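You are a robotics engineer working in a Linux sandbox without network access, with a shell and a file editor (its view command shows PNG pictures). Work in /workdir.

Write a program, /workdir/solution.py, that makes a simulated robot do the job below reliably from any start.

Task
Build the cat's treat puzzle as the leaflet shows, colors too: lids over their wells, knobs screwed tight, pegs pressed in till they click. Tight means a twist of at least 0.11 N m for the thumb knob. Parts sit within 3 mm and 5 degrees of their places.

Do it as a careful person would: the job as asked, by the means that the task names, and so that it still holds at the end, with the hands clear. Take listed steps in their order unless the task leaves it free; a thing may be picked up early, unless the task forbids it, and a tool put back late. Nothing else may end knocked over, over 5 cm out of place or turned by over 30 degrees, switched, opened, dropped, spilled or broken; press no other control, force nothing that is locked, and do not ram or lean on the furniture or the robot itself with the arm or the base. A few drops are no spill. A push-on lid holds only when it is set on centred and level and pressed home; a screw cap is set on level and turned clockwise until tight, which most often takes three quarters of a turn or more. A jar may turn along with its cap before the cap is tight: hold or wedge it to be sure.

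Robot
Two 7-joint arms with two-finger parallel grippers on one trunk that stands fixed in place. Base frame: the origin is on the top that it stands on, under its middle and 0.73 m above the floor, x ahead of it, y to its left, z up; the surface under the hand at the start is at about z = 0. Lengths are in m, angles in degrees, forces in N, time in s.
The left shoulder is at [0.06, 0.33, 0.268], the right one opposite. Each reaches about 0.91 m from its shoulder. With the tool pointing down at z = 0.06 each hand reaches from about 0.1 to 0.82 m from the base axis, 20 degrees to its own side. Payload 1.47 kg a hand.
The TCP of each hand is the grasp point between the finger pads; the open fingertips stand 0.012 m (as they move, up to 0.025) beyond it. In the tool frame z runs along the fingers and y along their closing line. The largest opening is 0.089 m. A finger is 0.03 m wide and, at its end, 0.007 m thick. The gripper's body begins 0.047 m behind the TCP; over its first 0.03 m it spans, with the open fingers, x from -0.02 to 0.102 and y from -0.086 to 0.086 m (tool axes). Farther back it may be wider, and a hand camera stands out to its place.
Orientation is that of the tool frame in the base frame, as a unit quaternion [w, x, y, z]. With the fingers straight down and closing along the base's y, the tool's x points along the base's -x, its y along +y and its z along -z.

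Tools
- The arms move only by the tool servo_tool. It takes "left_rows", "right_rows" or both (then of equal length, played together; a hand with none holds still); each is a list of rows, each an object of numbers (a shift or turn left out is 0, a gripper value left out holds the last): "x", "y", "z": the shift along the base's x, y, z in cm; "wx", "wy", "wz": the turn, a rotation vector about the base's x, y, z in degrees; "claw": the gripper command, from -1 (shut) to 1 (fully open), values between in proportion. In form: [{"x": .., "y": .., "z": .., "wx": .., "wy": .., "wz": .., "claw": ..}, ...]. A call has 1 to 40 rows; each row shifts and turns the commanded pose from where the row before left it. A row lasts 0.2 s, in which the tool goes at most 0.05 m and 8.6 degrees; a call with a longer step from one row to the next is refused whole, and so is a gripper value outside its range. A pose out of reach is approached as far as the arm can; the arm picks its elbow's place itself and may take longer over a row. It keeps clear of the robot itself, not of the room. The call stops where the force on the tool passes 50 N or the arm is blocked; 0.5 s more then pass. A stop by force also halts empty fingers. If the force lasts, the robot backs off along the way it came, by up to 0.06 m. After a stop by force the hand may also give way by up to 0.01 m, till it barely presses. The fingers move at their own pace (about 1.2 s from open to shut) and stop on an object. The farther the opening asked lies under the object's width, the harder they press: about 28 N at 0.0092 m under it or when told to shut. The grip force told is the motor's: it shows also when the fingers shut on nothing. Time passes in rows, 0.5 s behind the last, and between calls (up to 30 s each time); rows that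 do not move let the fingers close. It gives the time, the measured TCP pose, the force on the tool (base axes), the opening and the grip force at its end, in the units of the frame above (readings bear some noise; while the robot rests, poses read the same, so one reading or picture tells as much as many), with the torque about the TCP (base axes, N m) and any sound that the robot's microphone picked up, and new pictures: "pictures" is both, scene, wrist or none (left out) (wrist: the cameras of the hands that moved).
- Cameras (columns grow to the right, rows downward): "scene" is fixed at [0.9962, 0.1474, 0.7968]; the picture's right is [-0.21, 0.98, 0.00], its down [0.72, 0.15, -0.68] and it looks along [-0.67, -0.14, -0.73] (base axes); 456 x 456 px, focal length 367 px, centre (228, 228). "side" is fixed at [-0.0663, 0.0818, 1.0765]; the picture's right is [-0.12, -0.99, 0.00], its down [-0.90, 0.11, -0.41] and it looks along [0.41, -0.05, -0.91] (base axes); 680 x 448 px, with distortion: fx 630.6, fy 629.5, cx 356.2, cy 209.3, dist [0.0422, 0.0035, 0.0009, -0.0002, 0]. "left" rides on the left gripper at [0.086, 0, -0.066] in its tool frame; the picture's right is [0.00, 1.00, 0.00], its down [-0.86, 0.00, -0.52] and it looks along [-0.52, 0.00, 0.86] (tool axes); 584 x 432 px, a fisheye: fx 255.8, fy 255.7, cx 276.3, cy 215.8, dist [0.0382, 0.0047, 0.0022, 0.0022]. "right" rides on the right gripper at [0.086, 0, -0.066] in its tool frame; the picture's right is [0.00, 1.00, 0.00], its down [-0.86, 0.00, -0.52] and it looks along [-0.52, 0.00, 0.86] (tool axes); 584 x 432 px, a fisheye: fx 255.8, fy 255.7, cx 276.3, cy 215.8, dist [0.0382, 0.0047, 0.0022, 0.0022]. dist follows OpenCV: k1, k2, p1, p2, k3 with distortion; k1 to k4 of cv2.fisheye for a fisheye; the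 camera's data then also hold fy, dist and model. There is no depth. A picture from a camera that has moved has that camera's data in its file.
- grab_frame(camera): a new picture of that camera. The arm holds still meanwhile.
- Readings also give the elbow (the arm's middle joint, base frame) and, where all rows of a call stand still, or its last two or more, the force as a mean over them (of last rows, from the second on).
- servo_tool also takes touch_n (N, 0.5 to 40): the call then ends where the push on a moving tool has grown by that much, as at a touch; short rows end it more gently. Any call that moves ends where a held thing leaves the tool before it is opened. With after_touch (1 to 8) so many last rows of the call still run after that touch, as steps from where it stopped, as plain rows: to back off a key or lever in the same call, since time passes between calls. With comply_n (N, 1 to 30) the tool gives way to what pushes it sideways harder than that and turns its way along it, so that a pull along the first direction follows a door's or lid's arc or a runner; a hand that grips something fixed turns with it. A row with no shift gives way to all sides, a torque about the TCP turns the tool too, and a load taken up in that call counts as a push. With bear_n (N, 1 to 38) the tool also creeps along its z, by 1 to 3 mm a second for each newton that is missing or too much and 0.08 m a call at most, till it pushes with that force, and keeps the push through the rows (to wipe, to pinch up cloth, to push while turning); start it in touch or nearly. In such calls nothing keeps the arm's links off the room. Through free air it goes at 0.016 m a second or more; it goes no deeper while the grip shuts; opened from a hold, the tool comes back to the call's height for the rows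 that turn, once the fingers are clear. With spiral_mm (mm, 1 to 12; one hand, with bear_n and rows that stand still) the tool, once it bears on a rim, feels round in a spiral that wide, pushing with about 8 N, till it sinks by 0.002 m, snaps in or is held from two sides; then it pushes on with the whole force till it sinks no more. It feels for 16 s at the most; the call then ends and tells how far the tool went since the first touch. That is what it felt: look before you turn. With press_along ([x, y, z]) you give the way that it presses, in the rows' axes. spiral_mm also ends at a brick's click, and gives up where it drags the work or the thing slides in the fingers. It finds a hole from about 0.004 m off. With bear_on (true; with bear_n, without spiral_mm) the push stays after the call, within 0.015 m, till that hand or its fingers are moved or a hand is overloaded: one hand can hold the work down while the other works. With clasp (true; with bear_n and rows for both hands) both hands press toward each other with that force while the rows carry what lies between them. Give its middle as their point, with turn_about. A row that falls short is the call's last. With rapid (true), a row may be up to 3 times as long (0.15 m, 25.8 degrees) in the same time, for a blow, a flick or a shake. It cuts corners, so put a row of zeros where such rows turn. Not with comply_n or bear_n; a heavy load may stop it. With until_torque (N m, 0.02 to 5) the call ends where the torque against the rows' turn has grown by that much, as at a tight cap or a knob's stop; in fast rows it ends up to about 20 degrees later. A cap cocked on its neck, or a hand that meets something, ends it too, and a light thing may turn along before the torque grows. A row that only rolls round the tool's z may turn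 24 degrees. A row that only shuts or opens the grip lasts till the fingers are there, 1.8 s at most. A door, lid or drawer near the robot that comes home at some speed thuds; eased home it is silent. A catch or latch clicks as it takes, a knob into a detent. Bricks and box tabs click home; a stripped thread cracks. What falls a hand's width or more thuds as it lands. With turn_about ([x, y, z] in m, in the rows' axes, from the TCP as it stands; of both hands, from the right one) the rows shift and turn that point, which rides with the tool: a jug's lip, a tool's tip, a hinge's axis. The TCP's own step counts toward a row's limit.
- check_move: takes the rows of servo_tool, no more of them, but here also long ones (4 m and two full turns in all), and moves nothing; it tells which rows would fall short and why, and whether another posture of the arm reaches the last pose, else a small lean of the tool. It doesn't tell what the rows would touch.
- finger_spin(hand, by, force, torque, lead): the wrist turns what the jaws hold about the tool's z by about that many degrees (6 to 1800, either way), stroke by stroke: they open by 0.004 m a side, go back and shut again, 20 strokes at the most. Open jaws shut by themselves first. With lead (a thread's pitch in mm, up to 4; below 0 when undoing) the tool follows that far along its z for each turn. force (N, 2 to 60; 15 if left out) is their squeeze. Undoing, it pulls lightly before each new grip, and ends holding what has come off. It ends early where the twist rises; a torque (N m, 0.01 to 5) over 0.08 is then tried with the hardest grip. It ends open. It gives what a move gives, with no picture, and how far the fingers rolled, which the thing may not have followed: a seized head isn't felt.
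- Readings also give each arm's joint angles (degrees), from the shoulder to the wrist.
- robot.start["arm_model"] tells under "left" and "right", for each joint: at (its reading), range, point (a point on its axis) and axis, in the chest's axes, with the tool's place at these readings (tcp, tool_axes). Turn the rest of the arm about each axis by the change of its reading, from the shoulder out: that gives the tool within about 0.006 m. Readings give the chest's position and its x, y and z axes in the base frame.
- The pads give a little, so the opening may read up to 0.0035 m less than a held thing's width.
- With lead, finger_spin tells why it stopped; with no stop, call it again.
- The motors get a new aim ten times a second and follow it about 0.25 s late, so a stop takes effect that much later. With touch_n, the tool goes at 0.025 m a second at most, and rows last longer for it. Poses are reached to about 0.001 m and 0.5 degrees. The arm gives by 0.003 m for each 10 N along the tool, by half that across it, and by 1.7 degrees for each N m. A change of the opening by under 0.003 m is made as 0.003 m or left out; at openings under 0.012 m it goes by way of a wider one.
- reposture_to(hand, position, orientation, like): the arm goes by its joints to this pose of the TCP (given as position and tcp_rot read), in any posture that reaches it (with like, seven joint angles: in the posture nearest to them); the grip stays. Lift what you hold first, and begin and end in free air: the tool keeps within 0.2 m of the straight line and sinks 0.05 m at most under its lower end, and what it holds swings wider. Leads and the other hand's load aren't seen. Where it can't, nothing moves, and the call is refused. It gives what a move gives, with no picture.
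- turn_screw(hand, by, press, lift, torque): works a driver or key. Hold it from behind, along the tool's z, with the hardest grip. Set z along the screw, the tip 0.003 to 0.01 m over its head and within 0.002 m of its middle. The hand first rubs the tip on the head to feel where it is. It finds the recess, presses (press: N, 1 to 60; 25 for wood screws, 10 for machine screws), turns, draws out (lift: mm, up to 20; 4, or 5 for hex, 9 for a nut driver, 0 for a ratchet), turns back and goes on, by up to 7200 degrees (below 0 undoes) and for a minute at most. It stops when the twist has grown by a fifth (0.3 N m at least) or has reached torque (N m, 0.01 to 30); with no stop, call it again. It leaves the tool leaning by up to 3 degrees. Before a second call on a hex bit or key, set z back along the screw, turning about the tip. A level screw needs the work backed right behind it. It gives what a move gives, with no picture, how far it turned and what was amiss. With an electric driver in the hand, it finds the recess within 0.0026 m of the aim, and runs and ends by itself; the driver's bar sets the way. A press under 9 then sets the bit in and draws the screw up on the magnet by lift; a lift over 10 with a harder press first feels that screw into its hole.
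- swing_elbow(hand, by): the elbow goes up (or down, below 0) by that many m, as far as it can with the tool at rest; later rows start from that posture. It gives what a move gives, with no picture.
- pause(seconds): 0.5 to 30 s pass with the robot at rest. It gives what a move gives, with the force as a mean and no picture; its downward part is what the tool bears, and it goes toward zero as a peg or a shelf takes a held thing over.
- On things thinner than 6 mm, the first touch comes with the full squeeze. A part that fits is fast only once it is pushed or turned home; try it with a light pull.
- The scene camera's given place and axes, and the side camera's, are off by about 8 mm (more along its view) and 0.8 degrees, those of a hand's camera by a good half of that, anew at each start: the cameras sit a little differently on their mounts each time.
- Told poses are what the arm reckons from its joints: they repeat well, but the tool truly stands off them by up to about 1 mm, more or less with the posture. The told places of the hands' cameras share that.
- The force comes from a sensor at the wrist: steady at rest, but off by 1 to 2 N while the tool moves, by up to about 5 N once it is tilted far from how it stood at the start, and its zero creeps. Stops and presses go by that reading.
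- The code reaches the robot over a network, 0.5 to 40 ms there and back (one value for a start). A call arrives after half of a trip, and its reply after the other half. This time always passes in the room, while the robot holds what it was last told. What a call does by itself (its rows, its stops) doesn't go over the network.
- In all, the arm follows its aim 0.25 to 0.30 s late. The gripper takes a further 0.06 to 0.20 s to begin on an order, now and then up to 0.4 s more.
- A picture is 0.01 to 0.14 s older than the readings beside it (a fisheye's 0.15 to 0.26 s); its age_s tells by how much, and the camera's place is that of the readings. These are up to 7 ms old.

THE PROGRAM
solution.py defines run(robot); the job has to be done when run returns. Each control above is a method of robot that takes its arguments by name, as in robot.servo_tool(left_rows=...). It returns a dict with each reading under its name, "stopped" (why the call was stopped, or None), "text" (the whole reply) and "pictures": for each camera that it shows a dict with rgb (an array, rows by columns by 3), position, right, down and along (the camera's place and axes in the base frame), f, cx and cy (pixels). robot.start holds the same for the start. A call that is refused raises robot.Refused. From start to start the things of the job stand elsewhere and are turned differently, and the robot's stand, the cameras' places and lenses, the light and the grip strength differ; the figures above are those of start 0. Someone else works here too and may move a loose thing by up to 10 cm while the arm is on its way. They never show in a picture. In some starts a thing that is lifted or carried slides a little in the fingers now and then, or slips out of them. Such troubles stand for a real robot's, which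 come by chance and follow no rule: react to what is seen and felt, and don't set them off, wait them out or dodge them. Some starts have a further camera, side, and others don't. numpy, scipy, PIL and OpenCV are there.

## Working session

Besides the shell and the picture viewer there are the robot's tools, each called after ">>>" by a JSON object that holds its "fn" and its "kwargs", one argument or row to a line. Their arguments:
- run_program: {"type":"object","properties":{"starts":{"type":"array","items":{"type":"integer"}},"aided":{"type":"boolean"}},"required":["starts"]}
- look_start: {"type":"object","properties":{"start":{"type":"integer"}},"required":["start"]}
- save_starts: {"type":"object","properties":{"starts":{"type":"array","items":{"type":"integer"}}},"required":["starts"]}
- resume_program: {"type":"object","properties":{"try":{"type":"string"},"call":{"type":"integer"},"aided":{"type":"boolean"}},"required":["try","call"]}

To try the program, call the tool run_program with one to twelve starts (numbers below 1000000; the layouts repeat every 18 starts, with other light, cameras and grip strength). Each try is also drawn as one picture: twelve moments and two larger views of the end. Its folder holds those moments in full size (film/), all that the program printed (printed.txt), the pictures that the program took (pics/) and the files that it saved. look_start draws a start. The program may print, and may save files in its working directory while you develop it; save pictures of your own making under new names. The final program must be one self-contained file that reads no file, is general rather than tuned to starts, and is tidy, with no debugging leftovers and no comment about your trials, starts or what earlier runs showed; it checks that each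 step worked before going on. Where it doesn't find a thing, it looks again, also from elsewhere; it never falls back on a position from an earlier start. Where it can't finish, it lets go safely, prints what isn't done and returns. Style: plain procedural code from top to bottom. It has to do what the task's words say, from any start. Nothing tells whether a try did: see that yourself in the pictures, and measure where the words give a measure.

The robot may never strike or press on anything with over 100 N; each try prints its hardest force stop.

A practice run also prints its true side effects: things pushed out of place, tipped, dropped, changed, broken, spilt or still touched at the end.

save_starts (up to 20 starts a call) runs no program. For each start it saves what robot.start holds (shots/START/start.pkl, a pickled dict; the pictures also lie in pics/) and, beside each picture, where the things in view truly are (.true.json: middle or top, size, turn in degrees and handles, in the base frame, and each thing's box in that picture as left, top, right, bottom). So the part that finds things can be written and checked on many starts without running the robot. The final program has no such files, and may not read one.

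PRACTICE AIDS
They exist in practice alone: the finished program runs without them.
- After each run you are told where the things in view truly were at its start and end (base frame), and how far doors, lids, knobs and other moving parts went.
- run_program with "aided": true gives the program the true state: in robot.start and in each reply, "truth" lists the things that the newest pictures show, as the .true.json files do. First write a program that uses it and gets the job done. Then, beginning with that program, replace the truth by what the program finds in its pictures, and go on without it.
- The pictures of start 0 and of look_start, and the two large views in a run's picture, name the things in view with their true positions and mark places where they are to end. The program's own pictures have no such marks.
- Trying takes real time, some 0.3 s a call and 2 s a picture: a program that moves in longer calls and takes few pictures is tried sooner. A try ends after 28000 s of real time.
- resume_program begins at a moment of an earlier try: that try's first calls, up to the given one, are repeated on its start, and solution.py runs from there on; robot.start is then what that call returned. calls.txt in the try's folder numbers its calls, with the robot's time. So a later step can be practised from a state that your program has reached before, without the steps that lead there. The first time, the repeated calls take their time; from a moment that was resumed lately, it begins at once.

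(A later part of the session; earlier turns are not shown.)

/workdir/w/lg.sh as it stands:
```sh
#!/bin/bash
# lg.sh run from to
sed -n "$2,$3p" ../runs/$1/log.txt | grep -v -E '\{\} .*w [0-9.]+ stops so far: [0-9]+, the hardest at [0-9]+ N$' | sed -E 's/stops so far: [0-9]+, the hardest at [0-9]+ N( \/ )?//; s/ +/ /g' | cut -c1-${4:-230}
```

```bash
cd /workdir/w && ./lg.sh 023_start8 755 808 260; echo ------; ./lg.sh 023_start8 975 1000 200
```

```text
 488 1098.5 > build (<step tall peg green [ 0.005 -0.12 -0.012]>)
 488 1098.5 best_grasp right <green tall peg [ 0.5832 -0.1788 0.0071] tilt93.9 yaw60.7> <move w0.067 c3.36 room2.7 op0.079> [[ 0.5851 -0.1782 0.0266] tilt30.2 yaw58.5]
 488 1098.5 > pick (right,<green tall peg [ 0.5832 -0.1788 0.0071] tilt93.9 yaw60.7>,<step tall peg green [ 0.005 -0.12 -0.012]>,<move w0.067 c3.36 room2.7 op0.079>)
 492 1109.2 shoot right 86
 492 1109.2 fit best_fit [0.54] 23 moved [ 0.6 -0.4 0.8] [-1.1 -1.6 0.6]
 492 1109.2 fit best_fit [0.46] 16 moved [-0.6 0.1 -1.3] [0.4 0.9 0.5]
 492 1109.2 fit confirmed [0.53] 21 moved [ 0.1 -0. -0. ] [0. 0. 0.2]
 492 1109.2 confirmed True <green tall peg [ 0.5839 -0.1792 0.0078] tilt90.0 yaw61.6>
 492 1109.2 best_grasp right <green tall peg [ 0.5839 -0.1792 0.0078] tilt90.0 yaw61.6> <move w0.067 c3.43 room1.5 op0.073> [[ 0.583 -0.1809 0.0231] tilt30.0 yaw61.6]
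 495 1120.3 shoot right 87
 495 1120.3 fit best_fit [0.53 0.51] 46 moved [0. 0.2 1. ] [0.5 0.2 0. ]
 495 1120.3 fit best_fit [0.44 0.4 ] 28 moved [-1. 0.8 0.9] [0.3 0.8 0.4]
 495 1120.3 fit confirmed [0.53 0.48] 41 moved [0.1 0.1 0.6] [ 0. 0. -0.2]
 495 1120.3 confirmed True <green tall peg [ 0.584 -0.1789 0.0084] tilt90.0 yaw61.4>
 495 1120.3 best_grasp right <green tall peg [ 0.584 -0.1789 0.0084] tilt90.0 yaw61.4> <move w0.067 c3.36 room1.9 op0.079> [[ 0.5847 -0.1776 0.028 ] tilt30.0 yaw61.4]
 496 1121.7 > close_on (right,<green tall peg [ 0.584 -0.1789 0.0084] tilt90.0 yaw61.4>,<move w0.067 c3.36 room1.9 op0.079>)
 498 1125.6 * servo_tool right {'touch_n': 4} [ 0.5829 -0.1793 0.0298] F [0.1 1. 1.5] w 0.0794 stopped in row 12 (right hand): TOUCH
 500 1128.3 < close_on True cpu0.0 grip [11.4624 33.5 21.776 ] axis [-0.0043 -1. 0.0057] x [-0.8681 0.0065 0.4964]
 500 1128.3 > lift (right,0.025)
 501 1129.5 * servo_tool right {} [ 0.5789 -0.1865 0.0458] F [-1.1 0.8 1.9] w 0.0312 stopped in row 3 (right hand): the held thing left the tool; the commanded pose is now the measured one
 501 1129.5 < lift False cpu0.0 
 501 1129.5 FORGET <green tall peg [ 0.5793 -0.1854 0.0211] tilt90.6 yaw61.6>
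 501 1129.5 < pick None cpu3.7 
 501 1129.5 > search ()
 506 1135.9 shoot right 88
 509 1139.3 shoot right 89
 509 1139.3 FOUND <green tall peg [ 0.5925 -0.1799 0.0074] tilt88.9 yaw67.8> 0.49
 509 1139.3 < search None cpu0.8 
 509 1139.3 best_grasp right <green tall peg [ 0.5925 -0.1799 0.0074] tilt88.9 yaw67.8> <move w0.018 c3.59 room2.5 op0.024> [[ 0.6197 -0.1943 0.03 ] tilt34.7 yaw163.3]
 509 1139.3 > pick (right,<green tall peg [ 0.5925 -0.1799 0.0074] tilt88.9 yaw67.8>,<step tall peg green [ 0.005 -0.12 -0.012]>,<move w0.018 c3.59 room2.5 op0.024>)
 512 1146.4 shoot right 90
 512 1146.4 fit best_fit [0.6] 29 moved [-1.1 -1. 2. ] [-0.6 -1.1 0. ]
 512 1146.4 fit best_fit [0.5] 21 moved [-2.5 -0.6 2.4] [1.2 3.6 4.8]
 512 1146.4 fit confirmed [0.57] 27 moved [-0.1 1.7 0.1] [-0. -0. 2.5]
 512 1146.4 confirmed True <green tall peg [ 0.5913 -0.1791 0.0078] tilt90.0 yaw70.3>
 512 1146.4 best_grasp right <green tall peg [ 0.5913 -0.1791 0.0078] tilt90.0 yaw70.3> None 
 512 1146.4 < pick None cpu3.1 
 512 1146.4 > close_lid (<teal lid [0.3669 0.1474 0.0401] tilt0.1 yaw90.0>)
 516 1157.4 shoot left 91
 516 1157.4 rims [102] of [120]
 516 1157.4 measure_base True [0.3646 0.0494 0.0343] [-0.09 0.01 -0.01]
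 516 1157.4 swing_of 0.906569966713846
 516 1157.4 < close_lid True cpu0.3 
 516 1157.4 > close_lid (<teal lid [0.3666 0.0504 0.0403] tilt0.1 yaw90.0>)
 519 1160.7 shoot left 92
 519 1160.7 rims [136] of [142]
 519 1160.7 measure_base True [0.3643 0.0495 0.0342] [-0.09 0.01 0.05]
 519 1160.7 swing_of 0.8617724591464935
 519 1160.7 < close_lid True cpu0.2 
 519 1160.7 best_grasp right <green tall peg [ 0.5913 -0.1791 0.0078] tilt90.0 yaw70.3> None 
 519 1160.7 best_grasp left <green tall peg [ 0.5913 -0.1791 0.0078] tilt90.0 yaw70.3> None 
 519 1160.7 > make_room (<step tall peg green [ 0.005 -0.12 -0.012]>)
 519 1160.7 < make_room False cpu0.0 
 519 1160.7 < build False cpu19.6 
------
 596 1294.2 fit best_fit [0.46 0.43] 68 moved [ 0.7 -0.6 1. ] [-0.1 0. -0.1]
 596 1294.2 fit best_fit [0.47 0.46] 73 moved [ 0.6 -0.7 1. ] [-0.2 0.1 3.5]
 596 1294.2 fit best_fit [0.54 0.48] 87 moved [ 0.7 -0.5 1. ] [-0.1 -0. 1.1]
 596 1294.2 < sits_right True cpu0.9 
 596 1294.2 < set_in True cpu1.7 
 596 1294.2 < build True cpu3.0 
 596 1294.2 > build (<step tall peg green [ 0.005 -0.12 -0.012]>)
 596 1294.2 best_grasp right <green tall peg [ 0.5913 -0.1791 0.0078] tilt90.0 yaw70.3> None 
 596 1294.2 best_grasp left <green tall peg [ 0.5913 -0.1791 0.0078] tilt90.0 yaw70.3> None 
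 596 1294.2 > make_room (<step tall peg green [ 0.005 -0.12 -0.012]>)
 596 1294.2 < make_room False cpu0.0 
 596 1294.2 < build False cpu5.8 
 596 1294.2 > close_lid (<teal lid [0.3671 0.1477 0.0402] tilt0.1 yaw89.9>)
 599 1304.6 shoot left 108
 599 1304.6 rims [83] of [83]
 599 1304.6 measure_base True [0.365 0.0494 0.0343] [-0.09 0.01 -0.02]
 599 1304.6 swing_of 0.43906586500762046
 599 1304.6 < close_lid True cpu0.2 
 599 1304.6 > close_lid (<teal lid [0.367 0.0504 0.0403] tilt0.1 yaw90.0>)
 602 1308.1 shoot left 109
 602 1308.1 rims [95] of [95]
 602 1308.1 measure_base True [0.3646 0.0494 0.0342] [-0.09 0.01 0.02]
 602 1308.1 swing_of 0.7489585883190557
 602 1308.1 < close_lid True cpu0.3 
 604 1311.7 VERDICT BAD ['tall peg [67.4 80.6 0. ] tilt0 dy0'] ['tall peg']
 604 1311.7 CWD /workdir/runs/023_start8 maxrss 248
```

```bash
cd /workdir/w && ./lg.sh 023_start15 206 470 210
```

```text
 148 399.6 > build (<step knob white [0.002 0.025 0.013]>)
 148 399.6 best_grasp right <white knob [ 0.2357 -0.2918 0.0179] tilt1.9 yaw-12.4> <move w0.028 c1.80 room7.9 op0.040> [[ 0.2436 -0.2885 0.0413] tilt20.3 yaw-163.1]
 148 399.6 > pick (right,<white knob [ 0.2357 -0.2918 0.0179] tilt1.9 yaw-12.4>,<step knob white [0.002 0.025 0.013]>,<move w0.028 c1.80 room7.9 op0.040>)
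 152 408.5 shoot right 35
 152 408.5 fit best_fit [0.65] 25 moved [-1. 0.2 0.1] [-1.8 -0.7 -4.6]
 152 408.5 fit best_fit [0.56] 21 moved [-0.7 -0.1 -0.3] [-1. 0.9 -3.9]
 152 408.5 fit confirmed [0.63] 24 moved [ 0.4 -0.2 -0. ] [-0. 0. 3.]
 152 408.5 confirmed True <white knob [ 0.2351 -0.2918 0.0182] tilt0.0 yaw-14.0>
 152 408.5 best_grasp right <white knob [ 0.2351 -0.2918 0.0182] tilt0.0 yaw-14.0> <move w0.028 c1.76 room9.0 op0.040> [[ 0.2433 -0.2895 0.0416] tilt20.0 yaw-164.0]
 155 414.0 shoot right 36
 155 414.0 fit best_fit [0.62 0.66] 47 moved [ 0.5 -0.2 0.5] [-1.7 -2. -3.5]
 155 414.0 fit best_fit [0.54 0.56] 42 moved [ 0.5 -0.3 -0.2] [-2.1 -0.2 -1. ]
 155 414.0 fit confirmed [0.61 0.63] 45 moved [-0.2 -0. 0.1] [-0. -0. 1.6]
 155 414.0 confirmed True <white knob [ 0.2354 -0.2921 0.0183] tilt0.0 yaw-15.9>
 155 414.0 best_grasp right <white knob [ 0.2354 -0.2921 0.0183] tilt0.0 yaw-15.9> <move w0.028 c1.75 room9.1 op0.040> [[ 0.2436 -0.29 0.0417] tilt20.0 yaw-165.9]
 155 414.0 > close_on (right,<white knob [ 0.2354 -0.2921 0.0183] tilt0.0 yaw-15.9>,<move w0.028 c1.75 room9.1 op0.040>)
 159 419.7 * servo_tool right {'touch_n': 4} [ 0.2427 -0.2907 0.0407] F [-0.1 -1.1 -1.3] w 0.04 
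 160 420.8 < close_on True cpu0.0 grip [ 3.9382 -0. 33.0324] axis [-0.3398 0.0041 -0.9405] x [ 0.8167 0.4972 -0.2929]
 160 420.8 > lift (right,0.025)
 161 422.3 < lift True cpu0.0 
 161 422.3 < pick <move w0.028 c1.75 room9.1 op0.040> cpu2.1 
 161 422.3 > put_down (right,<step knob white [0.002 0.025 0.013]>)
 161 422.3 best_grasp right <white knob [ 0.3199 -0.2495 0.0182] tilt0.0 yaw-15.9> <build w0.028 c0.13 room9.0 op0.040> [[ 0.3199 -0.2495 0.038 ] tilt0.0 yaw179.1]
 161 422.3 best_grasp right <white knob [ 0.3398 -0.2896 0.0182] tilt0.0 yaw-15.9> <build w0.028 c0.07 room9.0 op0.040> [[ 0.3398 -0.2896 0.038 ] tilt0.0 yaw164.1]
 161 422.3 best_grasp right <white knob [ 0.32 -0.2295 0.0182] tilt0.0 yaw-15.9> <build w0.028 c0.09 room9.0 op0.040> [[ 0.32 -0.2295 0.038 ] tilt0.0 yaw179.1]
 161 422.3 best_grasp right <white knob [ 0.3399 -0.2696 0.0182] tilt0.0 yaw-15.9> <build w0.028 c0.05 room9.0 op0.040> [[ 0.3399 -0.2696 0.038 ] tilt0.0 yaw164.1]
 161 422.3 best_grasp right <white knob [ 0.3399 -0.2496 0.0182] tilt0.0 yaw-15.9> <build w0.028 c0.05 room9.0 op0.040> [[ 0.3399 -0.2496 0.038 ] tilt0.0 yaw179.1]
 161 422.3 best_grasp right <white knob [ 0.3201 -0.2095 0.0182] tilt0.0 yaw-15.9> <build w0.028 c0.05 room9.0 op0.040> [[ 0.3201 -0.2095 0.038 ] tilt0.0 yaw179.1]
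 163 428.4 * servo_tool right {'touch_n': 4} [ 0.3269 -0.2471 0.0407] F [-0.1 -1.2 -0.9] w 0.0281 stopped in row 6 (right hand): TOUCH
 165 431.0 < put_down None cpu2.4 
 165 431.0 best_grasp right <white knob [ 0.3196 -0.249 0.0182] tilt0.0 yaw-15.9> <build w0.028 c0.14 room9.0 op0.040> [[ 0.3196 -0.249 0.038 ] tilt0.0 yaw164.1]
 165 431.0 > pick (right,<white knob [ 0.3196 -0.249 0.0182] tilt0.0 yaw-15.9>,<step knob white [0.002 0.025 0.013]>,<build w0.028 c0.14 room9.0 op0.040>)
 168 434.8 shoot right 37
 168 434.8 fit best_fit [0.6] 22 moved [0.2 0. 0.4] [ 3.3 -1.6 -2.8]
 168 434.8 fit best_fit [0.57] 23 moved [0.3 0.4 0.3] [ 3.2 -3.1 0.7]
 168 434.8 fit confirmed [0.6] 22 moved [-0.2 -0.2 0. ] [ 0. -0. -0.1]
 168 434.8 confirmed True <white knob [ 0.3197 -0.2492 0.0182] tilt0.0 yaw-18.8>
 168 434.8 best_grasp right <white knob [ 0.3197 -0.2492 0.0182] tilt0.0 yaw-18.8> <build w0.028 c0.09 room9.0 op0.040> [[ 0.3197 -0.2492 0.038 ] tilt0.0 yaw161.2]
 171 440.2 shoot right 38
 171 440.2 fit best_fit [0.59 0.66] 46 moved [0.1 0.4 0.3] [-0.6 -0.3 -7.7]
 171 440.2 fit best_fit [0.54 0.55] 43 moved [ 0.2 0.3 -0.4] [-0.8 -0.3 -8.9]
 171 440.2 fit confirmed [0.59 0.65] 45 moved [-0.1 -0. 0.2] [-0. 0. 1.1]
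 171 440.2 confirmed True <white knob [ 0.3198 -0.2488 0.0184] tilt0.0 yaw-25.5>
 171 440.2 best_grasp right <white knob [ 0.3198 -0.2488 0.0184] tilt0.0 yaw-25.5> <build w0.028 c0.10 room9.2 op0.040> [[ 0.3198 -0.2488 0.0381] tilt0.0 yaw154.5]
 171 440.2 > close_on (right,<white knob [ 0.3198 -0.2488 0.0184] tilt0.0 yaw-25.5>,<build w0.028 c0.10 room9.2 op0.040>)
 175 445.9 * servo_tool right {'touch_n': 4} [ 0.3198 -0.2497 0.0376] F [-0.2 -0.1 -0.9] w 0.04 
 176 447.0 < close_on True cpu0.0 grip [-0.4112 0. 30.1197] axis [-0.0016 0.0022 -1. ] x [ 1. 0.0038 -0.0015]
 176 447.0 > lift (right,0.025)
 177 448.5 < lift True cpu0.0 
 177 448.5 < pick <build w0.028 c0.10 room9.2 op0.040> cpu0.7 
 177 448.5 > set_in (right,<step knob white [0.002 0.025 0.013]>)
 177 448.5 > line_up (right,<step knob white [0.002 0.025 0.013]>)
 180 454.3 shoot right 39
 180 454.3 fit fitted_across [0.26] 0 moved [ 0.2 0.1 -0.2] [ 0. -0. -0.]
 180 454.3 fit fitted_across [0.27] 1 moved [ 0.2 0.1 -0.2] [ 0.5 -0.5 -0. ]
 180 454.3 measure_grip True grip [-0.4112 0. 30.1197] axis [-0.0016 0.0022 -1. ] x [ 1. 0.0038 -0.0015]
 180 454.3 rims [260] of [260]
 180 454.3 measure_base True [0.365 0.0498 0.0338] [-0.05 -0.02 -0.13]
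 183 456.8 < line_up [[0.002 0.025 0.013] tilt180.0 yaw-135.0] cpu0.5 
 183 456.8 > lower_in (right,[[0.002 0.025 0.013] tilt180.0 yaw-135.0],<step knob white [0.002 0.025 0.013]>)
 183 456.8 height_over 14.9
 184 458.1 * servo_tool right {'touch_n': 4} [0.3668 0.0755 0.0838] F [ 1.6 2.3 -3.8] w 0.0272 stopped in row 4 (right hand): TOUCH
 184 458.1 height_over 6.9
 184 458.1 height_over 6.9
 184 458.1 height_over 6.9
 184 458.1 < lower_in True cpu0.0 
 184 458.1 > screw_tight (right)
 185 478.7 * finger_spin right {'hand': 'right', 'by': 900, 'lead': 1.25, 'torque': 0.16} [0.3666 0.0751 0.0853] F [-0.3 0.6 -0.1] w 0.0 fingers rolled: 150.0 / strokes: 2 / stopped: the grip shut on nothing
 186 480.7 * finger_spin right {'hand': 'right', 'by': -900, 'lead': -1.25, 'force': 40} [0.3666 0.0751 0.0853] F [-0.3 0.5 0.1] w 0.0 fingers rolled: 0.0 / strokes: 0 / stopped: the jaws are shut, and hold not
 187 481.5 < screw_tight False cpu0.0 
 187 481.5 FORGET <white knob [0.3666 0.0747 0.0652] tilt0.1 yaw74.6>
 187 481.5 < set_in False cpu0.5 
 187 481.5 > search ()
 193 492.4 shoot left 40
 196 495.7 shoot left 41
 196 495.7 FOUND <white knob [0.3451 0.0905 0.0488] tilt89.9 yaw-45.6> 0.62
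 196 495.7 < search None cpu0.7 
 196 495.7 > close_lid (<teal lid [0.367 0.0508 0.0398] tilt0.0 yaw89.9>)
 199 499.5 shoot left 42
 199 499.5 rims [236] of [237]
 199 499.5 measure_base True [0.3652 0.0509 0.0341] [-0.05 -0.02 -0.09]
 199 499.5 swing_of 0.06908546005519156
 199 499.5 < close_lid True cpu0.2 
 199 499.5 > close_lid (<teal lid [0.3674 0.1489 0.04 ] tilt0.0 yaw89.9>)
 202 503.0 shoot left 43
 202 503.0 rims [163] of [163]
 202 503.0 measure_base True [0.3655 0.0509 0.0342] [-0.05 -0.02 -0.04]
 202 503.0 swing_of -1.004214905063236
 202 503.0 < close_lid True cpu0.9 
 202 503.0 best_grasp left <white knob [0.3451 0.0905 0.0488] tilt89.9 yaw-45.6> <move w0.02 c2.27 room4.2 op0.026> [[0.3409 0.0949 0.0668] tilt0.1 yaw134.4]
 202 503.0 > pick (left,<white knob [0.3451 0.0905 0.0488] tilt89.9 yaw-45.6>,<step knob white [0.002 0.025 0.013]>,<move w0.02 c2.27 room4.2 op0.026>)
 205 510.1 shoot left 44
 205 510.1 fit best_fit [0.48] 14 moved [-1.5 -0.9 -0.3] [-0.8 0.6 2.3]
 205 510.1 fit best_fit [0.46] 15 moved [-0.6 0.3 -0.6] [-2.4 1.5 2. ]
 205 510.1 fit best_fit [0.46] 15 moved [-0.6 0.3 -0.6] [-2.4 1.5 2. ]
 205 510.1 fit best_fit [0.48] 14 moved [-1.5 -0.9 -0.3] [-0.8 0.6 2.3]
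 205 510.1 fit confirmed [0.48] 14 moved [0.3 0.3 0. ] [-0. -0. -0.1]
 205 510.1 confirmed True <white knob [0.3439 0.0899 0.0482] tilt90.0 yaw-43.4>
 205 510.1 best_grasp left <white knob [0.3439 0.0899 0.0482] tilt90.0 yaw-43.4> <move w0.02 c1.97 room6.0 op0.026> [[0.3359 0.0975 0.0662] tilt0.0 yaw136.6]
 208 515.9 shoot left 45
 208 515.9 fit best_fit [0.48 0.45] 27 moved [ 0.3 0.6 -0.5] [-1.3 1.1 -0. ]
 208 515.9 fit best_fit [0.46 0.45] 27 moved [ 0.5 0.8 -0. ] [-0.8 0.9 -0.7]
 208 515.9 fit best_fit [0.46 0.45] 27 moved [ 0.5 0.8 -0. ] [-0.8 0.9 -0.7]
 208 515.9 fit best_fit [0.48 0.45] 27 moved [ 0.3 0.6 -0.5] [-1.3 1.1 -0. ]
 208 515.9 fit confirmed [0.49 0.42] 25 moved [ 0.1 -0.1 -0.2] [-0. 0. 1.1]
 208 515.9 confirmed True <white knob [0.3443 0.0904 0.048 ] tilt90.0 yaw-42.3>
 208 515.9 best_grasp left <white knob [0.3443 0.0904 0.048 ] tilt90.0 yaw-42.3> <move w0.02 c1.94 room5.6 op0.026> [[0.3398 0.0945 0.066 ] tilt0.0 yaw137.7]
 208 515.9 > close_on (left,<white knob [0.3443 0.0904 0.048 ] tilt90.0 yaw-42.3>,<move w0.02 c1.94 room5.6 op0.026>)
 212 521.6 * servo_tool left {'touch_n': 4} [0.3395 0.0938 0.0662] F [-0.3 0.5 0. ] w 0.026 
 213 522.8 < close_on True cpu0.0 grip [ 5.9489 -10. 18.2832] axis [ 0.0022 1. -0.0026] x [ 0.9999 -0.0022 -0.0105]
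 213 522.8 > lift (left,0.025)
 214 524.1 * servo_tool left {'comply_n': 2} [0.3395 0.0938 0.0663] F [-0.4 0.4 0.3] w 0.0196 
 215 526.0 * servo_tool left {'touch_n': 4} [0.3395 0.0939 0.0914] F [-0.5 0.6 -0.2] w 0.0196 
 215 526.0 < lift True cpu0.0 
 215 526.0 < pick <move w0.02 c1.94 room5.6 op0.026> cpu1.6 
 215 526.0 > put_down (left,<step knob white [0.002 0.025 0.013]>)
 215 526.0 best_grasp left <white knob [0.3615 0.2504 0.0222] tilt90.0 yaw-42.3> <tip w0.028 c1.31 room2.1 op0.040> [[0.3488 0.2397 0.038 ] tilt31.0 yaw-127.7]
 215 526.0 best_grasp left <white knob [0.3815 0.2503 0.0222] tilt90.0 yaw-42.3> <tip w0.028 c1.22 room2.1 op0.040> [[0.3688 0.2397 0.038 ] tilt31.0 yaw-127.7]
 215 526.0 best_grasp left <white knob [0.4015 0.2502 0.0222] tilt90.0 yaw-42.3> <tip w0.028 c0.59 room4.2 op0.040> [[0.3904 0.2381 0.0382] tilt30.0 yaw-132.3]
 215 526.0 best_grasp left <white knob [0.3615 0.2704 0.0222] tilt90.0 yaw-42.3> <tip w0.028 c1.39 room2.1 op0.040> [[0.3489 0.2597 0.038 ] tilt31.0 yaw-127.7]
 215 526.0 best_grasp left <white knob [0.3815 0.2703 0.0222] tilt90.0 yaw-42.3> <tip w0.028 c0.43 room5.0 op0.040> [[0.3705 0.2582 0.0382] tilt30.0 yaw-132.3]
 215 526.0 best_grasp left <white knob [0.4015 0.2702 0.0222] tilt90.0 yaw-42.3> <tip w0.028 c0.43 room5.0 op0.040> [[0.3905 0.2581 0.0382] tilt30.0 yaw-132.3]
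 217 533.0 * servo_tool left {'touch_n': 4} [0.3574 0.2548 0.0413] F [-0.4 0.5 1. ] w 0.0196 stopped in row 6 (left hand): TOUCH
 219 535.6 < put_down None cpu1.7 
 219 535.6 best_grasp left <white knob [0.3618 0.2509 0.0222] tilt90.0 yaw-42.3> <tip w0.028 c1.35 room2.1 op0.040> [[0.3491 0.2402 0.038 ] tilt31.0 yaw-127.7]
 219 535.6 > pick (left,<white knob [0.3618 0.2509 0.0222] tilt90.0 yaw-42.3>,<step knob white [0.002 0.025 0.013]>,<tip w0.028 c1.35 room2.1 op0.040>)
 222 538.5 shoot left 46
 222 538.5 fit best_fit [0.52] 16 moved [ 0.6 -0.9 2.2] [-1.4 -0.8 1.5]
 222 538.5 fit best_fit [0.53] 17 moved [ 0.6 -0.8 2. ] [-1.5 -0.8 1.4]
 222 538.5 fit best_fit [0.53] 17 moved [ 0.6 -0.8 2. ] [-1.5 -0.8 1.4]
 222 538.5 fit best_fit [0.52] 16 moved [ 0.6 -0.9 2.2] [-1.4 -0.8 1.5]
 222 538.5 fit confirmed [0.5] 15 moved [-1.4 0.7 0. ] [-0. 0. 0.]
 222 538.5 confirmed True <white knob [0.361 0.2506 0.0222] tilt90.0 yaw-40.8>
 222 538.5 best_grasp left <white knob [0.361 0.2506 0.0222] tilt90.0 yaw-40.8> <tip w0.028 c1.03 room2.1 op0.040> [[0.3486 0.2397 0.038 ] tilt30.9 yaw-126.2]
 225 544.9 shoot left 47
 225 544.9 fit best_fit [0.52 0.7 ] 43 moved [ 0.7 -0.5 1.4] [ 2.2 4.6 -0.8]
 225 544.9 fit best_fit [0.52 0.72] 43 moved [ 0.9 -0.4 1.1] [-2.2 -1.2 -1.1]
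 225 544.9 fit best_fit [0.52 0.72] 43 moved [ 0.9 -0.4 1.1] [-2.2 -1.2 -1.1]
 225 544.9 fit best_fit [0.52 0.7 ] 43 moved [ 0.7 -0.5 1.4] [ 2.2 4.6 -0.8]
 225 544.9 fit confirmed [0.45 0.68] 37 moved [0.1 0.2 0.1] [-0. 0. -0.9]
 225 544.9 confirmed True <white knob [0.3619 0.2503 0.0223] tilt90.0 yaw-42.5>
 225 544.9 best_grasp left <white knob [0.3619 0.2503 0.0223] tilt90.0 yaw-42.5> <tip w0.028 c1.04 room2.2 op0.040> [[0.3492 0.2398 0.0381] tilt30.9 yaw-127.9]
 225 544.9 > close_on (left,<white knob [0.3619 0.2503 0.0223] tilt90.0 yaw-42.5>,<tip w0.028 c1.04 room2.2 op0.040>)
 229 550.7 * servo_tool left {'touch_n': 4} [0.3487 0.2386 0.0407] F [1. 2.3 0.5] w 0.0404 stopped in row 13 (left hand): TOUCH
 231 552.8 < close_on True cpu0.0 grip [15.7348 -0. 30.4092] axis [-0.8687 0. -0.4953] x [-0.0946 0.9816 0.166 ]
 231 552.8 > lift (left,0.025)
 232 554.3 < lift True cpu0.0 
 232 554.3 < pick <tip w0.028 c1.04 room2.2 op0.040> cpu0.7 
 232 554.3 > put_down (left,<step knob white [0.002 0.025 0.013]>)
 232 554.3 best_grasp left <white knob [ 0.3002 -0.1695 0.0182] tilt0.0 yaw-90.5> <build w0.028 c0.13 room9.0 op0.040> [[ 0.3002 -0.1695 0.038 ] tilt0.0 yaw-165.5]
 232 554.3 best_grasp left <white knob [ 0.2802 -0.1694 0.0182] tilt0.0 yaw-90.5> <build w0.028 c0.13 room9.0 op0.040> [[ 0.2802 -0.1694 0.038 ] tilt0.0 yaw-165.5]
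 232 554.3 best_grasp left <white knob [ 0.3001 -0.1895 0.0182] tilt0.0 yaw-90.5> <build w0.028 c0.13 room9.0 op0.040> [[ 0.3001 -0.1895 0.038 ] tilt0.0 yaw-165.5]
 232 554.3 best_grasp left <white knob [ 0.3399 -0.2496 0.0182] tilt0.0 yaw-45.5> <build w0.028 c0.15 room9.0 op0.040> [[ 0.3399 -0.2496 0.038 ] tilt0.0 yaw179.5]
 232 554.3 best_grasp left <white knob [ 0.3199 -0.2495 0.0182] tilt0.0 yaw-45.5> <build w0.028 c0.14 room9.0 op0.040> [[ 0.3199 -0.2495 0.038 ] tilt0.0 yaw179.5]
 232 554.3 best_grasp left <white knob [ 0.3202 -0.1495 0.0182] tilt0.0 yaw-135.5> <build w0.028 c0.13 room9.0 op0.040> [[ 0.3202 -0.1495 0.038 ] tilt0.0 yaw-165.5]
 234 564.8 * servo_tool left {'touch_n': 4} [ 0.3103 -0.1684 0.0473] F [-1.6 -0.5 0.5] w 0.0276 stopped in row 6 (left hand): TOUCH
 236 567.4 < put_down None cpu3.0 
 236 567.4 best_grasp right <white knob [ 0.3003 -0.1703 0.0182] tilt0.0 yaw-90.6> <build w0.028 c0.09 room9.0 op0.040> [[ 0.3003 -0.1703 0.038 ] tilt0.0 yaw-90.6]
 236 567.4 > pick (right,<white knob [ 0.3003 -0.1703 0.0182] tilt0.0 yaw-90.6>,<step knob white [0.002 0.025 0.013]>,<build w0.028 c0.09 room9.0 op0.040>)
 240 576.3 shoot right 48
 240 576.3 fit best_fit [0.64] 25 moved [3.8 2.1 0.6] [ 0.5 -2.8 -5.3]
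 240 576.3 fit best_fit [0.67] 32 moved [4.8 2.6 0.5] [-0.4 1. 5.7]
 240 576.3 fit confirmed [0.66] 30 moved [-0.5 -0.2 0. ] [-0. 0. 12.5]
 240 576.3 confirmed True <white knob [ 0.3045 -0.1679 0.0182] tilt180.0 yaw-72.4>
 240 576.3 best_grasp right <white knob [ 0.3045 -0.1679 0.0182] tilt180.0 yaw-72.4> <tip w0.028 c1.31 room5.0 op0.040> [[ 0.3083 -0.1797 0.0382] tilt30.0 yaw-72.4]
 243 582.3 shoot right 49
 243 582.3 fit best_fit [0.68 0.8 ] 69 moved [0.2 0.1 0.3] [-1. 1.2 3.3]
 243 582.3 fit best_fit [0.64 0.76] 53 moved [0.7 0.3 1.6] [ 0.4 -2.1 -3. ]
 243 582.3 fit confirmed [0.67 0.79] 68 moved [0.1 0.1 0.3] [-0. 0. 0.7]
 243 582.3 confirmed True <white knob [ 0.3049 -0.1677 0.0185] tilt180.0 yaw-68.3>
 243 582.3 best_grasp right <white knob [ 0.3049 -0.1677 0.0185] tilt180.0 yaw-68.3> <tip w0.028 c1.16 room5.2 op0.040> [[ 0.3095 -0.1792 0.0384] tilt30.0 yaw-68.4]
 243 582.3 > close_on (right,<white knob [ 0.3049 -0.1677 0.0185] tilt180.0 yaw-68.3>,<tip w0.028 c1.16 room5.2 op0.040>)
 247 588.2 * servo_tool right {'touch_n': 4} [ 0.3104 -0.1795 0.0383] F [-1.8 0.3 -0.5] w 0.04 
 248 589.5 < close_on True cpu0.0 grip [ 6.2955 -0. 15.131 ] axis [-0.5009 -0.0006 0.8655] x [-0.8655 -0.0065 -0.5009]
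 248 589.5 > lift (right,0.025)
 249 591.1 < lift True cpu0.0 
 249 591.1 < pick <tip w0.028 c1.16 room5.2 op0.040> cpu1.0 
 249 591.1 > put_down (right,<step knob white [0.002 0.025 0.013]>)
 249 591.1 best_grasp right <white knob [ 0.3002 -0.1695 0.0222] tilt90.0 yaw-113.0> <tip w0.028 c0.24 room5.0 op0.040> [[ 0.3152 -0.1759 0.0382] tilt30.0 yaw-23.0]
 249 591.1 best_grasp right <white knob [ 0.3202 -0.1695 0.0222] tilt90.0 yaw-113.0> <tip w0.028 c0.24 room5.0 op0.040> [[ 0.3352 -0.1759 0.0382] tilt30.0 yaw-23.0]
 249 591.1 best_grasp right <white knob [ 0.3002 -0.1495 0.0222] tilt90.0 yaw-113.0> <tip w0.028 c0.24 room5.0 op0.040> [[ 0.3153 -0.1559 0.0382] tilt30.0 yaw-23.0]
 249 591.1 best_grasp right <white knob [ 0.3202 -0.1495 0.0222] tilt90.0 yaw-113.0> <tip w0.028 c0.24 room5.0 op0.040> [[ 0.3353 -0.1559 0.0382] tilt30.0 yaw-23.0]
 249 591.1 best_grasp right <white knob [ 0.2802 -0.1694 0.0222] tilt90.0 yaw-113.0> <tip w0.028 c0.24 room5.0 op0.040> [[ 0.2952 -0.1758 0.0382] tilt30.0 yaw-23.0]
 249 591.1 best_grasp right <white knob [ 0.3201 -0.1895 0.0222] tilt90.0 yaw-113.0> <tip w0.028 c0.29 room5.0 op0.040> [[ 0.3352 -0.1959 0.0382] tilt30.0 yaw-23.0]
 251 598.8 * servo_tool right {'touch_n': 4} [ 0.2879 -0.1642 0.0438] F [0.9 1.6 2.7] w 0.0281 stopped in row 6 (right hand): TOUCH
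 253 601.5 < put_down None cpu1.7 
 253 601.5 best_grasp right <white knob [ 0.3005 -0.1694 0.0222] tilt90.0 yaw-112.8> <tip w0.028 c0.33 room5.0 op0.040> [[ 0.3156 -0.1758 0.0382] tilt30.0 yaw157.2]
 253 601.5 > pick (right,<white knob [ 0.3005 -0.1694 0.0222] tilt90.0 yaw-112.8>,<step knob white [0.002 0.025 0.013]>,<tip w0.028 c0.33 room5.0 op0.040>)
 256 607.0 shoot right 50
 256 607.0 fit best_fit [0.6] 20 moved [-7.3 -0.4 0.6] [ 0.5 0.3 -1.3]
 256 607.0 fit best_fit [0.2] -3 moved [ 0.3 -3.5 0.7] [ 0.6 0.6 -0.6]
 256 607.0 fit best_fit [0.2] -3 moved [ 0.3 -3.5 0.7] [ 0.6 0.6 -0.6]
 256 607.0 fit best_fit [0.6] 20 moved [-7.3 -0.4 0.6] [ 0.5 0.3 -1.3]
 256 607.0 fit confirmed [0.59] 20 moved [-0.2 -0.3 0. ] [ 0. 0. -0.1]
 256 607.0 confirmed True <white knob [ 0.293 -0.1701 0.0222] tilt90.0 yaw-114.1>
 256 607.0 best_grasp right <white knob [ 0.293 -0.1701 0.0222] tilt90.0 yaw-114.1> <tip w0.028 c0.20 room5.0 op0.040> [[ 0.3079 -0.1769 0.0382] tilt30.0 yaw155.7]
 259 612.3 shoot right 51
 259 612.3 fit best_fit [0.63 0.61] 43 moved [-0.4 0.1 0.4] [ 1. 2.1 -0.9]
 259 612.3 fit best_fit [0.6 0.51] 38 moved [0. 0.2 1.1] [0.3 0.9 0.4]
 259 612.3 fit best_fit [0.6 0.51] 38 moved [0. 0.2 1.1] [0.3 0.9 0.4]
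 259 612.3 fit best_fit [0.63 0.61] 43 moved [-0.4 0.1 0.4] [ 1. 2.1 -0.9]
 259 612.3 fit confirmed [0.61 0.56] 39 moved [ 0.4 -0.1 0.3] [0. 0. 0.9]
 259 612.3 confirmed True <white knob [ 0.293 -0.1701 0.0225] tilt90.0 yaw-113.1>
 259 612.3 best_grasp right <white knob [ 0.293 -0.1701 0.0225] tilt90.0 yaw-113.1> <tip w0.028 c0.15 room5.3 op0.040> [[ 0.3079 -0.1768 0.0384] tilt30.0 yaw155.8]
 259 612.3 > close_on (right,<white knob [ 0.293 -0.1701 0.0225] tilt90.0 yaw-113.1>,<tip w0.028 c0.15 room5.3 op0.040>)
 263 617.9 * servo_tool right {'touch_n': 4} [ 0.3081 -0.1761 0.038 ] F [-1.5 -1.2 -1.2] w 0.04 
 264 619.0 < close_on True cpu0.0 grip [-14.787 -0. 26.8257] axis [ 0.8641 -0.0007 -0.5033] x [-0.5032 0.0172 -0.864 ]
 264 619.0 > lift (right,0.025)
 265 620.5 < lift True cpu0.0 
 265 620.5 < pick <tip w0.028 c0.15 room5.3 op0.040> cpu0.8 
 265 620.5 > put_down (right,<step knob white [0.002 0.025 0.013]>)
 265 620.5 best_grasp right <white knob [ 0.3002 -0.1695 0.0182] tilt0.0 yaw156.6> <build w0.028 c0.06 room9.0 op0.040> [[ 0.3002 -0.1695 0.038 ] tilt0.0 yaw171.6]
 265 620.5 best_grasp right <white knob [ 0.2802 -0.1694 0.0182] tilt0.0 yaw156.6> <build w0.028 c0.13 room9.0 op0.040> [[ 0.2802 -0.1694 0.038 ] tilt0.0 yaw171.6]
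 265 620.5 best_grasp right <white knob [ 0.3001 -0.1895 0.0182] tilt0.0 yaw156.6> <build w0.028 c0.10 room9.0 op0.040> [[ 0.3001 -0.1895 0.038 ] tilt0.0 yaw171.6]
 265 620.5 best_grasp right <white knob [ 0.3002 -0.1495 0.0182] tilt0.0 yaw156.6> <build w0.028 c0.06 room9.0 op0.040> [[ 0.3002 -0.1495 0.038 ] tilt0.0 yaw171.6]
 265 620.5 best_grasp right <white knob [ 0.2802 -0.1494 0.0182] tilt0.0 yaw156.6> <build w0.028 c0.06 room9.0 op0.040> [[ 0.2802 -0.1494 0.038 ] tilt0.0 yaw171.6]
 265 620.5 best_grasp right <white knob [ 0.3202 -0.1695 0.0182] tilt0.0 yaw156.6> <build w0.028 c0.06 room9.0 op0.040> [[ 0.3202 -0.1695 0.038 ] tilt0.0 yaw156.6]
 267 628.2 * servo_tool right {'touch_n': 4} [ 0.2918 -0.1669 0.0443] F [1.4 1.9 1.7] w 0.0272 stopped in row 6 (right hand): TOUCH
 269 631.3 < put_down None cpu2.4 
 269 631.3 best_grasp right <white knob [ 0.2996 -0.1703 0.0182] tilt0.0 yaw156.9> <build w0.028 c0.08 room9.0 op0.040> [[ 0.2996 -0.1703 0.038 ] tilt0.0 yaw141.9]
 269 631.3 > pick (right,<white knob [ 0.2996 -0.1703 0.0182] tilt0.0 yaw156.9>,<step knob white [0.002 0.025 0.013]>,<build w0.028 c0.08 room9.0 op0.040>)
 270 632.8 * swing_elbow right {'hand': 'right', 'by': 0.01349219998563322} [ 0.2587 -0.1512 0.0914] F [1.2 1.8 1.5] w 0.0364 
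 273 637.6 shoot right 52
 273 637.6 fit best_fit [0.67] 26 moved [-4.4 3.2 -0.5] [-2. -0.1 -0.1]
 273 637.6 fit best_fit [0.56] 22 moved [-4.4 2.7 -0.7] [-1.3 -0.6 1.7]
 273 637.6 fit confirmed [0.66] 25 moved [ 0. -0.6 -0. ] [-0. -0. 1.4]
 273 637.6 confirmed True <white knob [ 0.2952 -0.1678 0.0182] tilt0.0 yaw158.2>
 273 637.6 best_grasp right <white knob [ 0.2952 -0.1678 0.0182] tilt0.0 yaw158.2> <build w0.028 c0.01 room9.0 op0.040> [[ 0.2952 -0.1678 0.0379] tilt0.0 yaw143.2]
 274 639.1 * swing_elbow right {'hand': 'right', 'by': 0.015453588388770752} [ 0.2994 -0.1864 0.0878] F [-1.2 0.6 0. ] w 0.0364 
 277 642.7 shoot right 53
 277 642.7 fit best_fit [0.67 0.7 ] 53 moved [-0.1 -1.2 1.1] [-3. 1.6 -3.4]
 277 642.7 fit best_fit [0.54 0.58] 44 moved [ 0. -1.3 0.6] [-3.4 -0.2 -0.4]
 277 642.7 fit confirmed [0.59 0.67] 46 moved [-0.2 0.5 0.2] [-0. 0. 19.9]
 277 642.7 confirmed True <white knob [ 0.2949 -0.1685 0.0184] tilt0.0 yaw174.7>
 277 642.7 best_grasp right <white knob [ 0.2949 -0.1685 0.0184] tilt0.0 yaw174.7> <build w0.028 c0.01 room9.2 op0.040> [[ 0.2949 -0.1685 0.0382] tilt0.0 yaw144.7]
 277 642.7 > close_on (right,<white knob [ 0.2949 -0.1685 0.0184] tilt0.0 yaw174.7>,<build w0.028 c0.01 room9.2 op0.040>)
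 280 647.3 * servo_tool right {'touch_n': 4} [ 0.2949 -0.1687 0.038 ] F [-0.7 0. -0.1] w 0.0404 
 281 648.6 < close_on True cpu0.0 grip [-0.0397 0. 29.1968] axis [-0.0013 0.0023 -1. ] x [-0.8633 0.5046 0.0023]
 281 648.6 > lift (right,0.025)
 282 650.2 < lift True cpu0.0 
 282 650.2 < pick <build w0.028 c0.01 room9.2 op0.040> cpu0.8 
 282 650.2 > set_in (right,<step knob white [0.002 0.025 0.013]>)
 282 650.2 > line_up (right,<step knob white [0.002 0.025 0.013]>)
 285 655.2 shoot right 54
 285 655.2 fit fitted_across [0.24] -2 moved [ 0.3 0. -0.3] [-0. -0. 0.]
 285 655.2 fit fitted_across [0.24] -2 moved [ 0.3 0. -0.3] [ 0.1 -0.4 0. ]
 285 655.2 measure_grip True grip [-0.0397 -0. 29.1968] axis [-0.0013 0.0023 -1. ] x [-0.8633 0.5046 0.0023]
 285 655.2 rims [271] of [271]
 285 655.2 measure_base True [0.3653 0.0507 0.0339] [-0.04 -0.02 -0.18]
 288 657.7 < line_up [[0.002 0.025 0.013] tilt180.0 yaw45.0] cpu0.5 
 288 657.7 > lower_in (right,[[0.002 0.025 0.013] tilt180.0 yaw45.0],<step knob white [0.002 0.025 0.013]>)
 288 657.7 height_over 14.5
 289 659.1 * servo_tool right {'touch_n': 4} [0.3678 0.0756 0.0831] F [-0.4 -0.5 0.5] w 0.0276 stopped in row 5 (right hand): TOUCH
 289 659.1 height_over 7.0
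 289 659.1 height_over 7.0
 289 659.1 height_over 7.0
 289 659.1 < lower_in True cpu0.0 
 289 659.1 > screw_tight (right)
 290 722.2 * finger_spin right {'hand': 'right', 'by': 900, 'lead': 1.25, 'torque': 0.16} [0.3674 0.0756 0.0797] F [-0.6 0.1 -0.4] w 0.0416 fingers rolled: 900.0 / strokes: 7
 291 785.5 * finger_spin right {'hand': 'right', 'by': 900, 'lead': 1.25, 'torque': 0.16} [0.3684 0.0761 0.0771] F [-0.5 0. -0.4] w 0.0416 fingers rolled: 900.0 / strokes: 7
 292 822.6 * finger_spin right {'hand': 'right', 'by': 900, 'lead': 1.25, 'torque': 0.16} [0.3674 0.0757 0.0768] F [-0.5 0.1 -0.2] w 0.0416 fingers rolled: 333.0 / strokes: 5 / stopped: the twist at the wrist r
 292 822.6 < screw_tight True cpu0.3 
 294 825.5 > sits_right (right,<white knob [0.3674 0.0757 0.0569] tilt0.0 yaw-135.2>)
 296 826.6 shoot right 55
 299 830.5 shoot right 56
```

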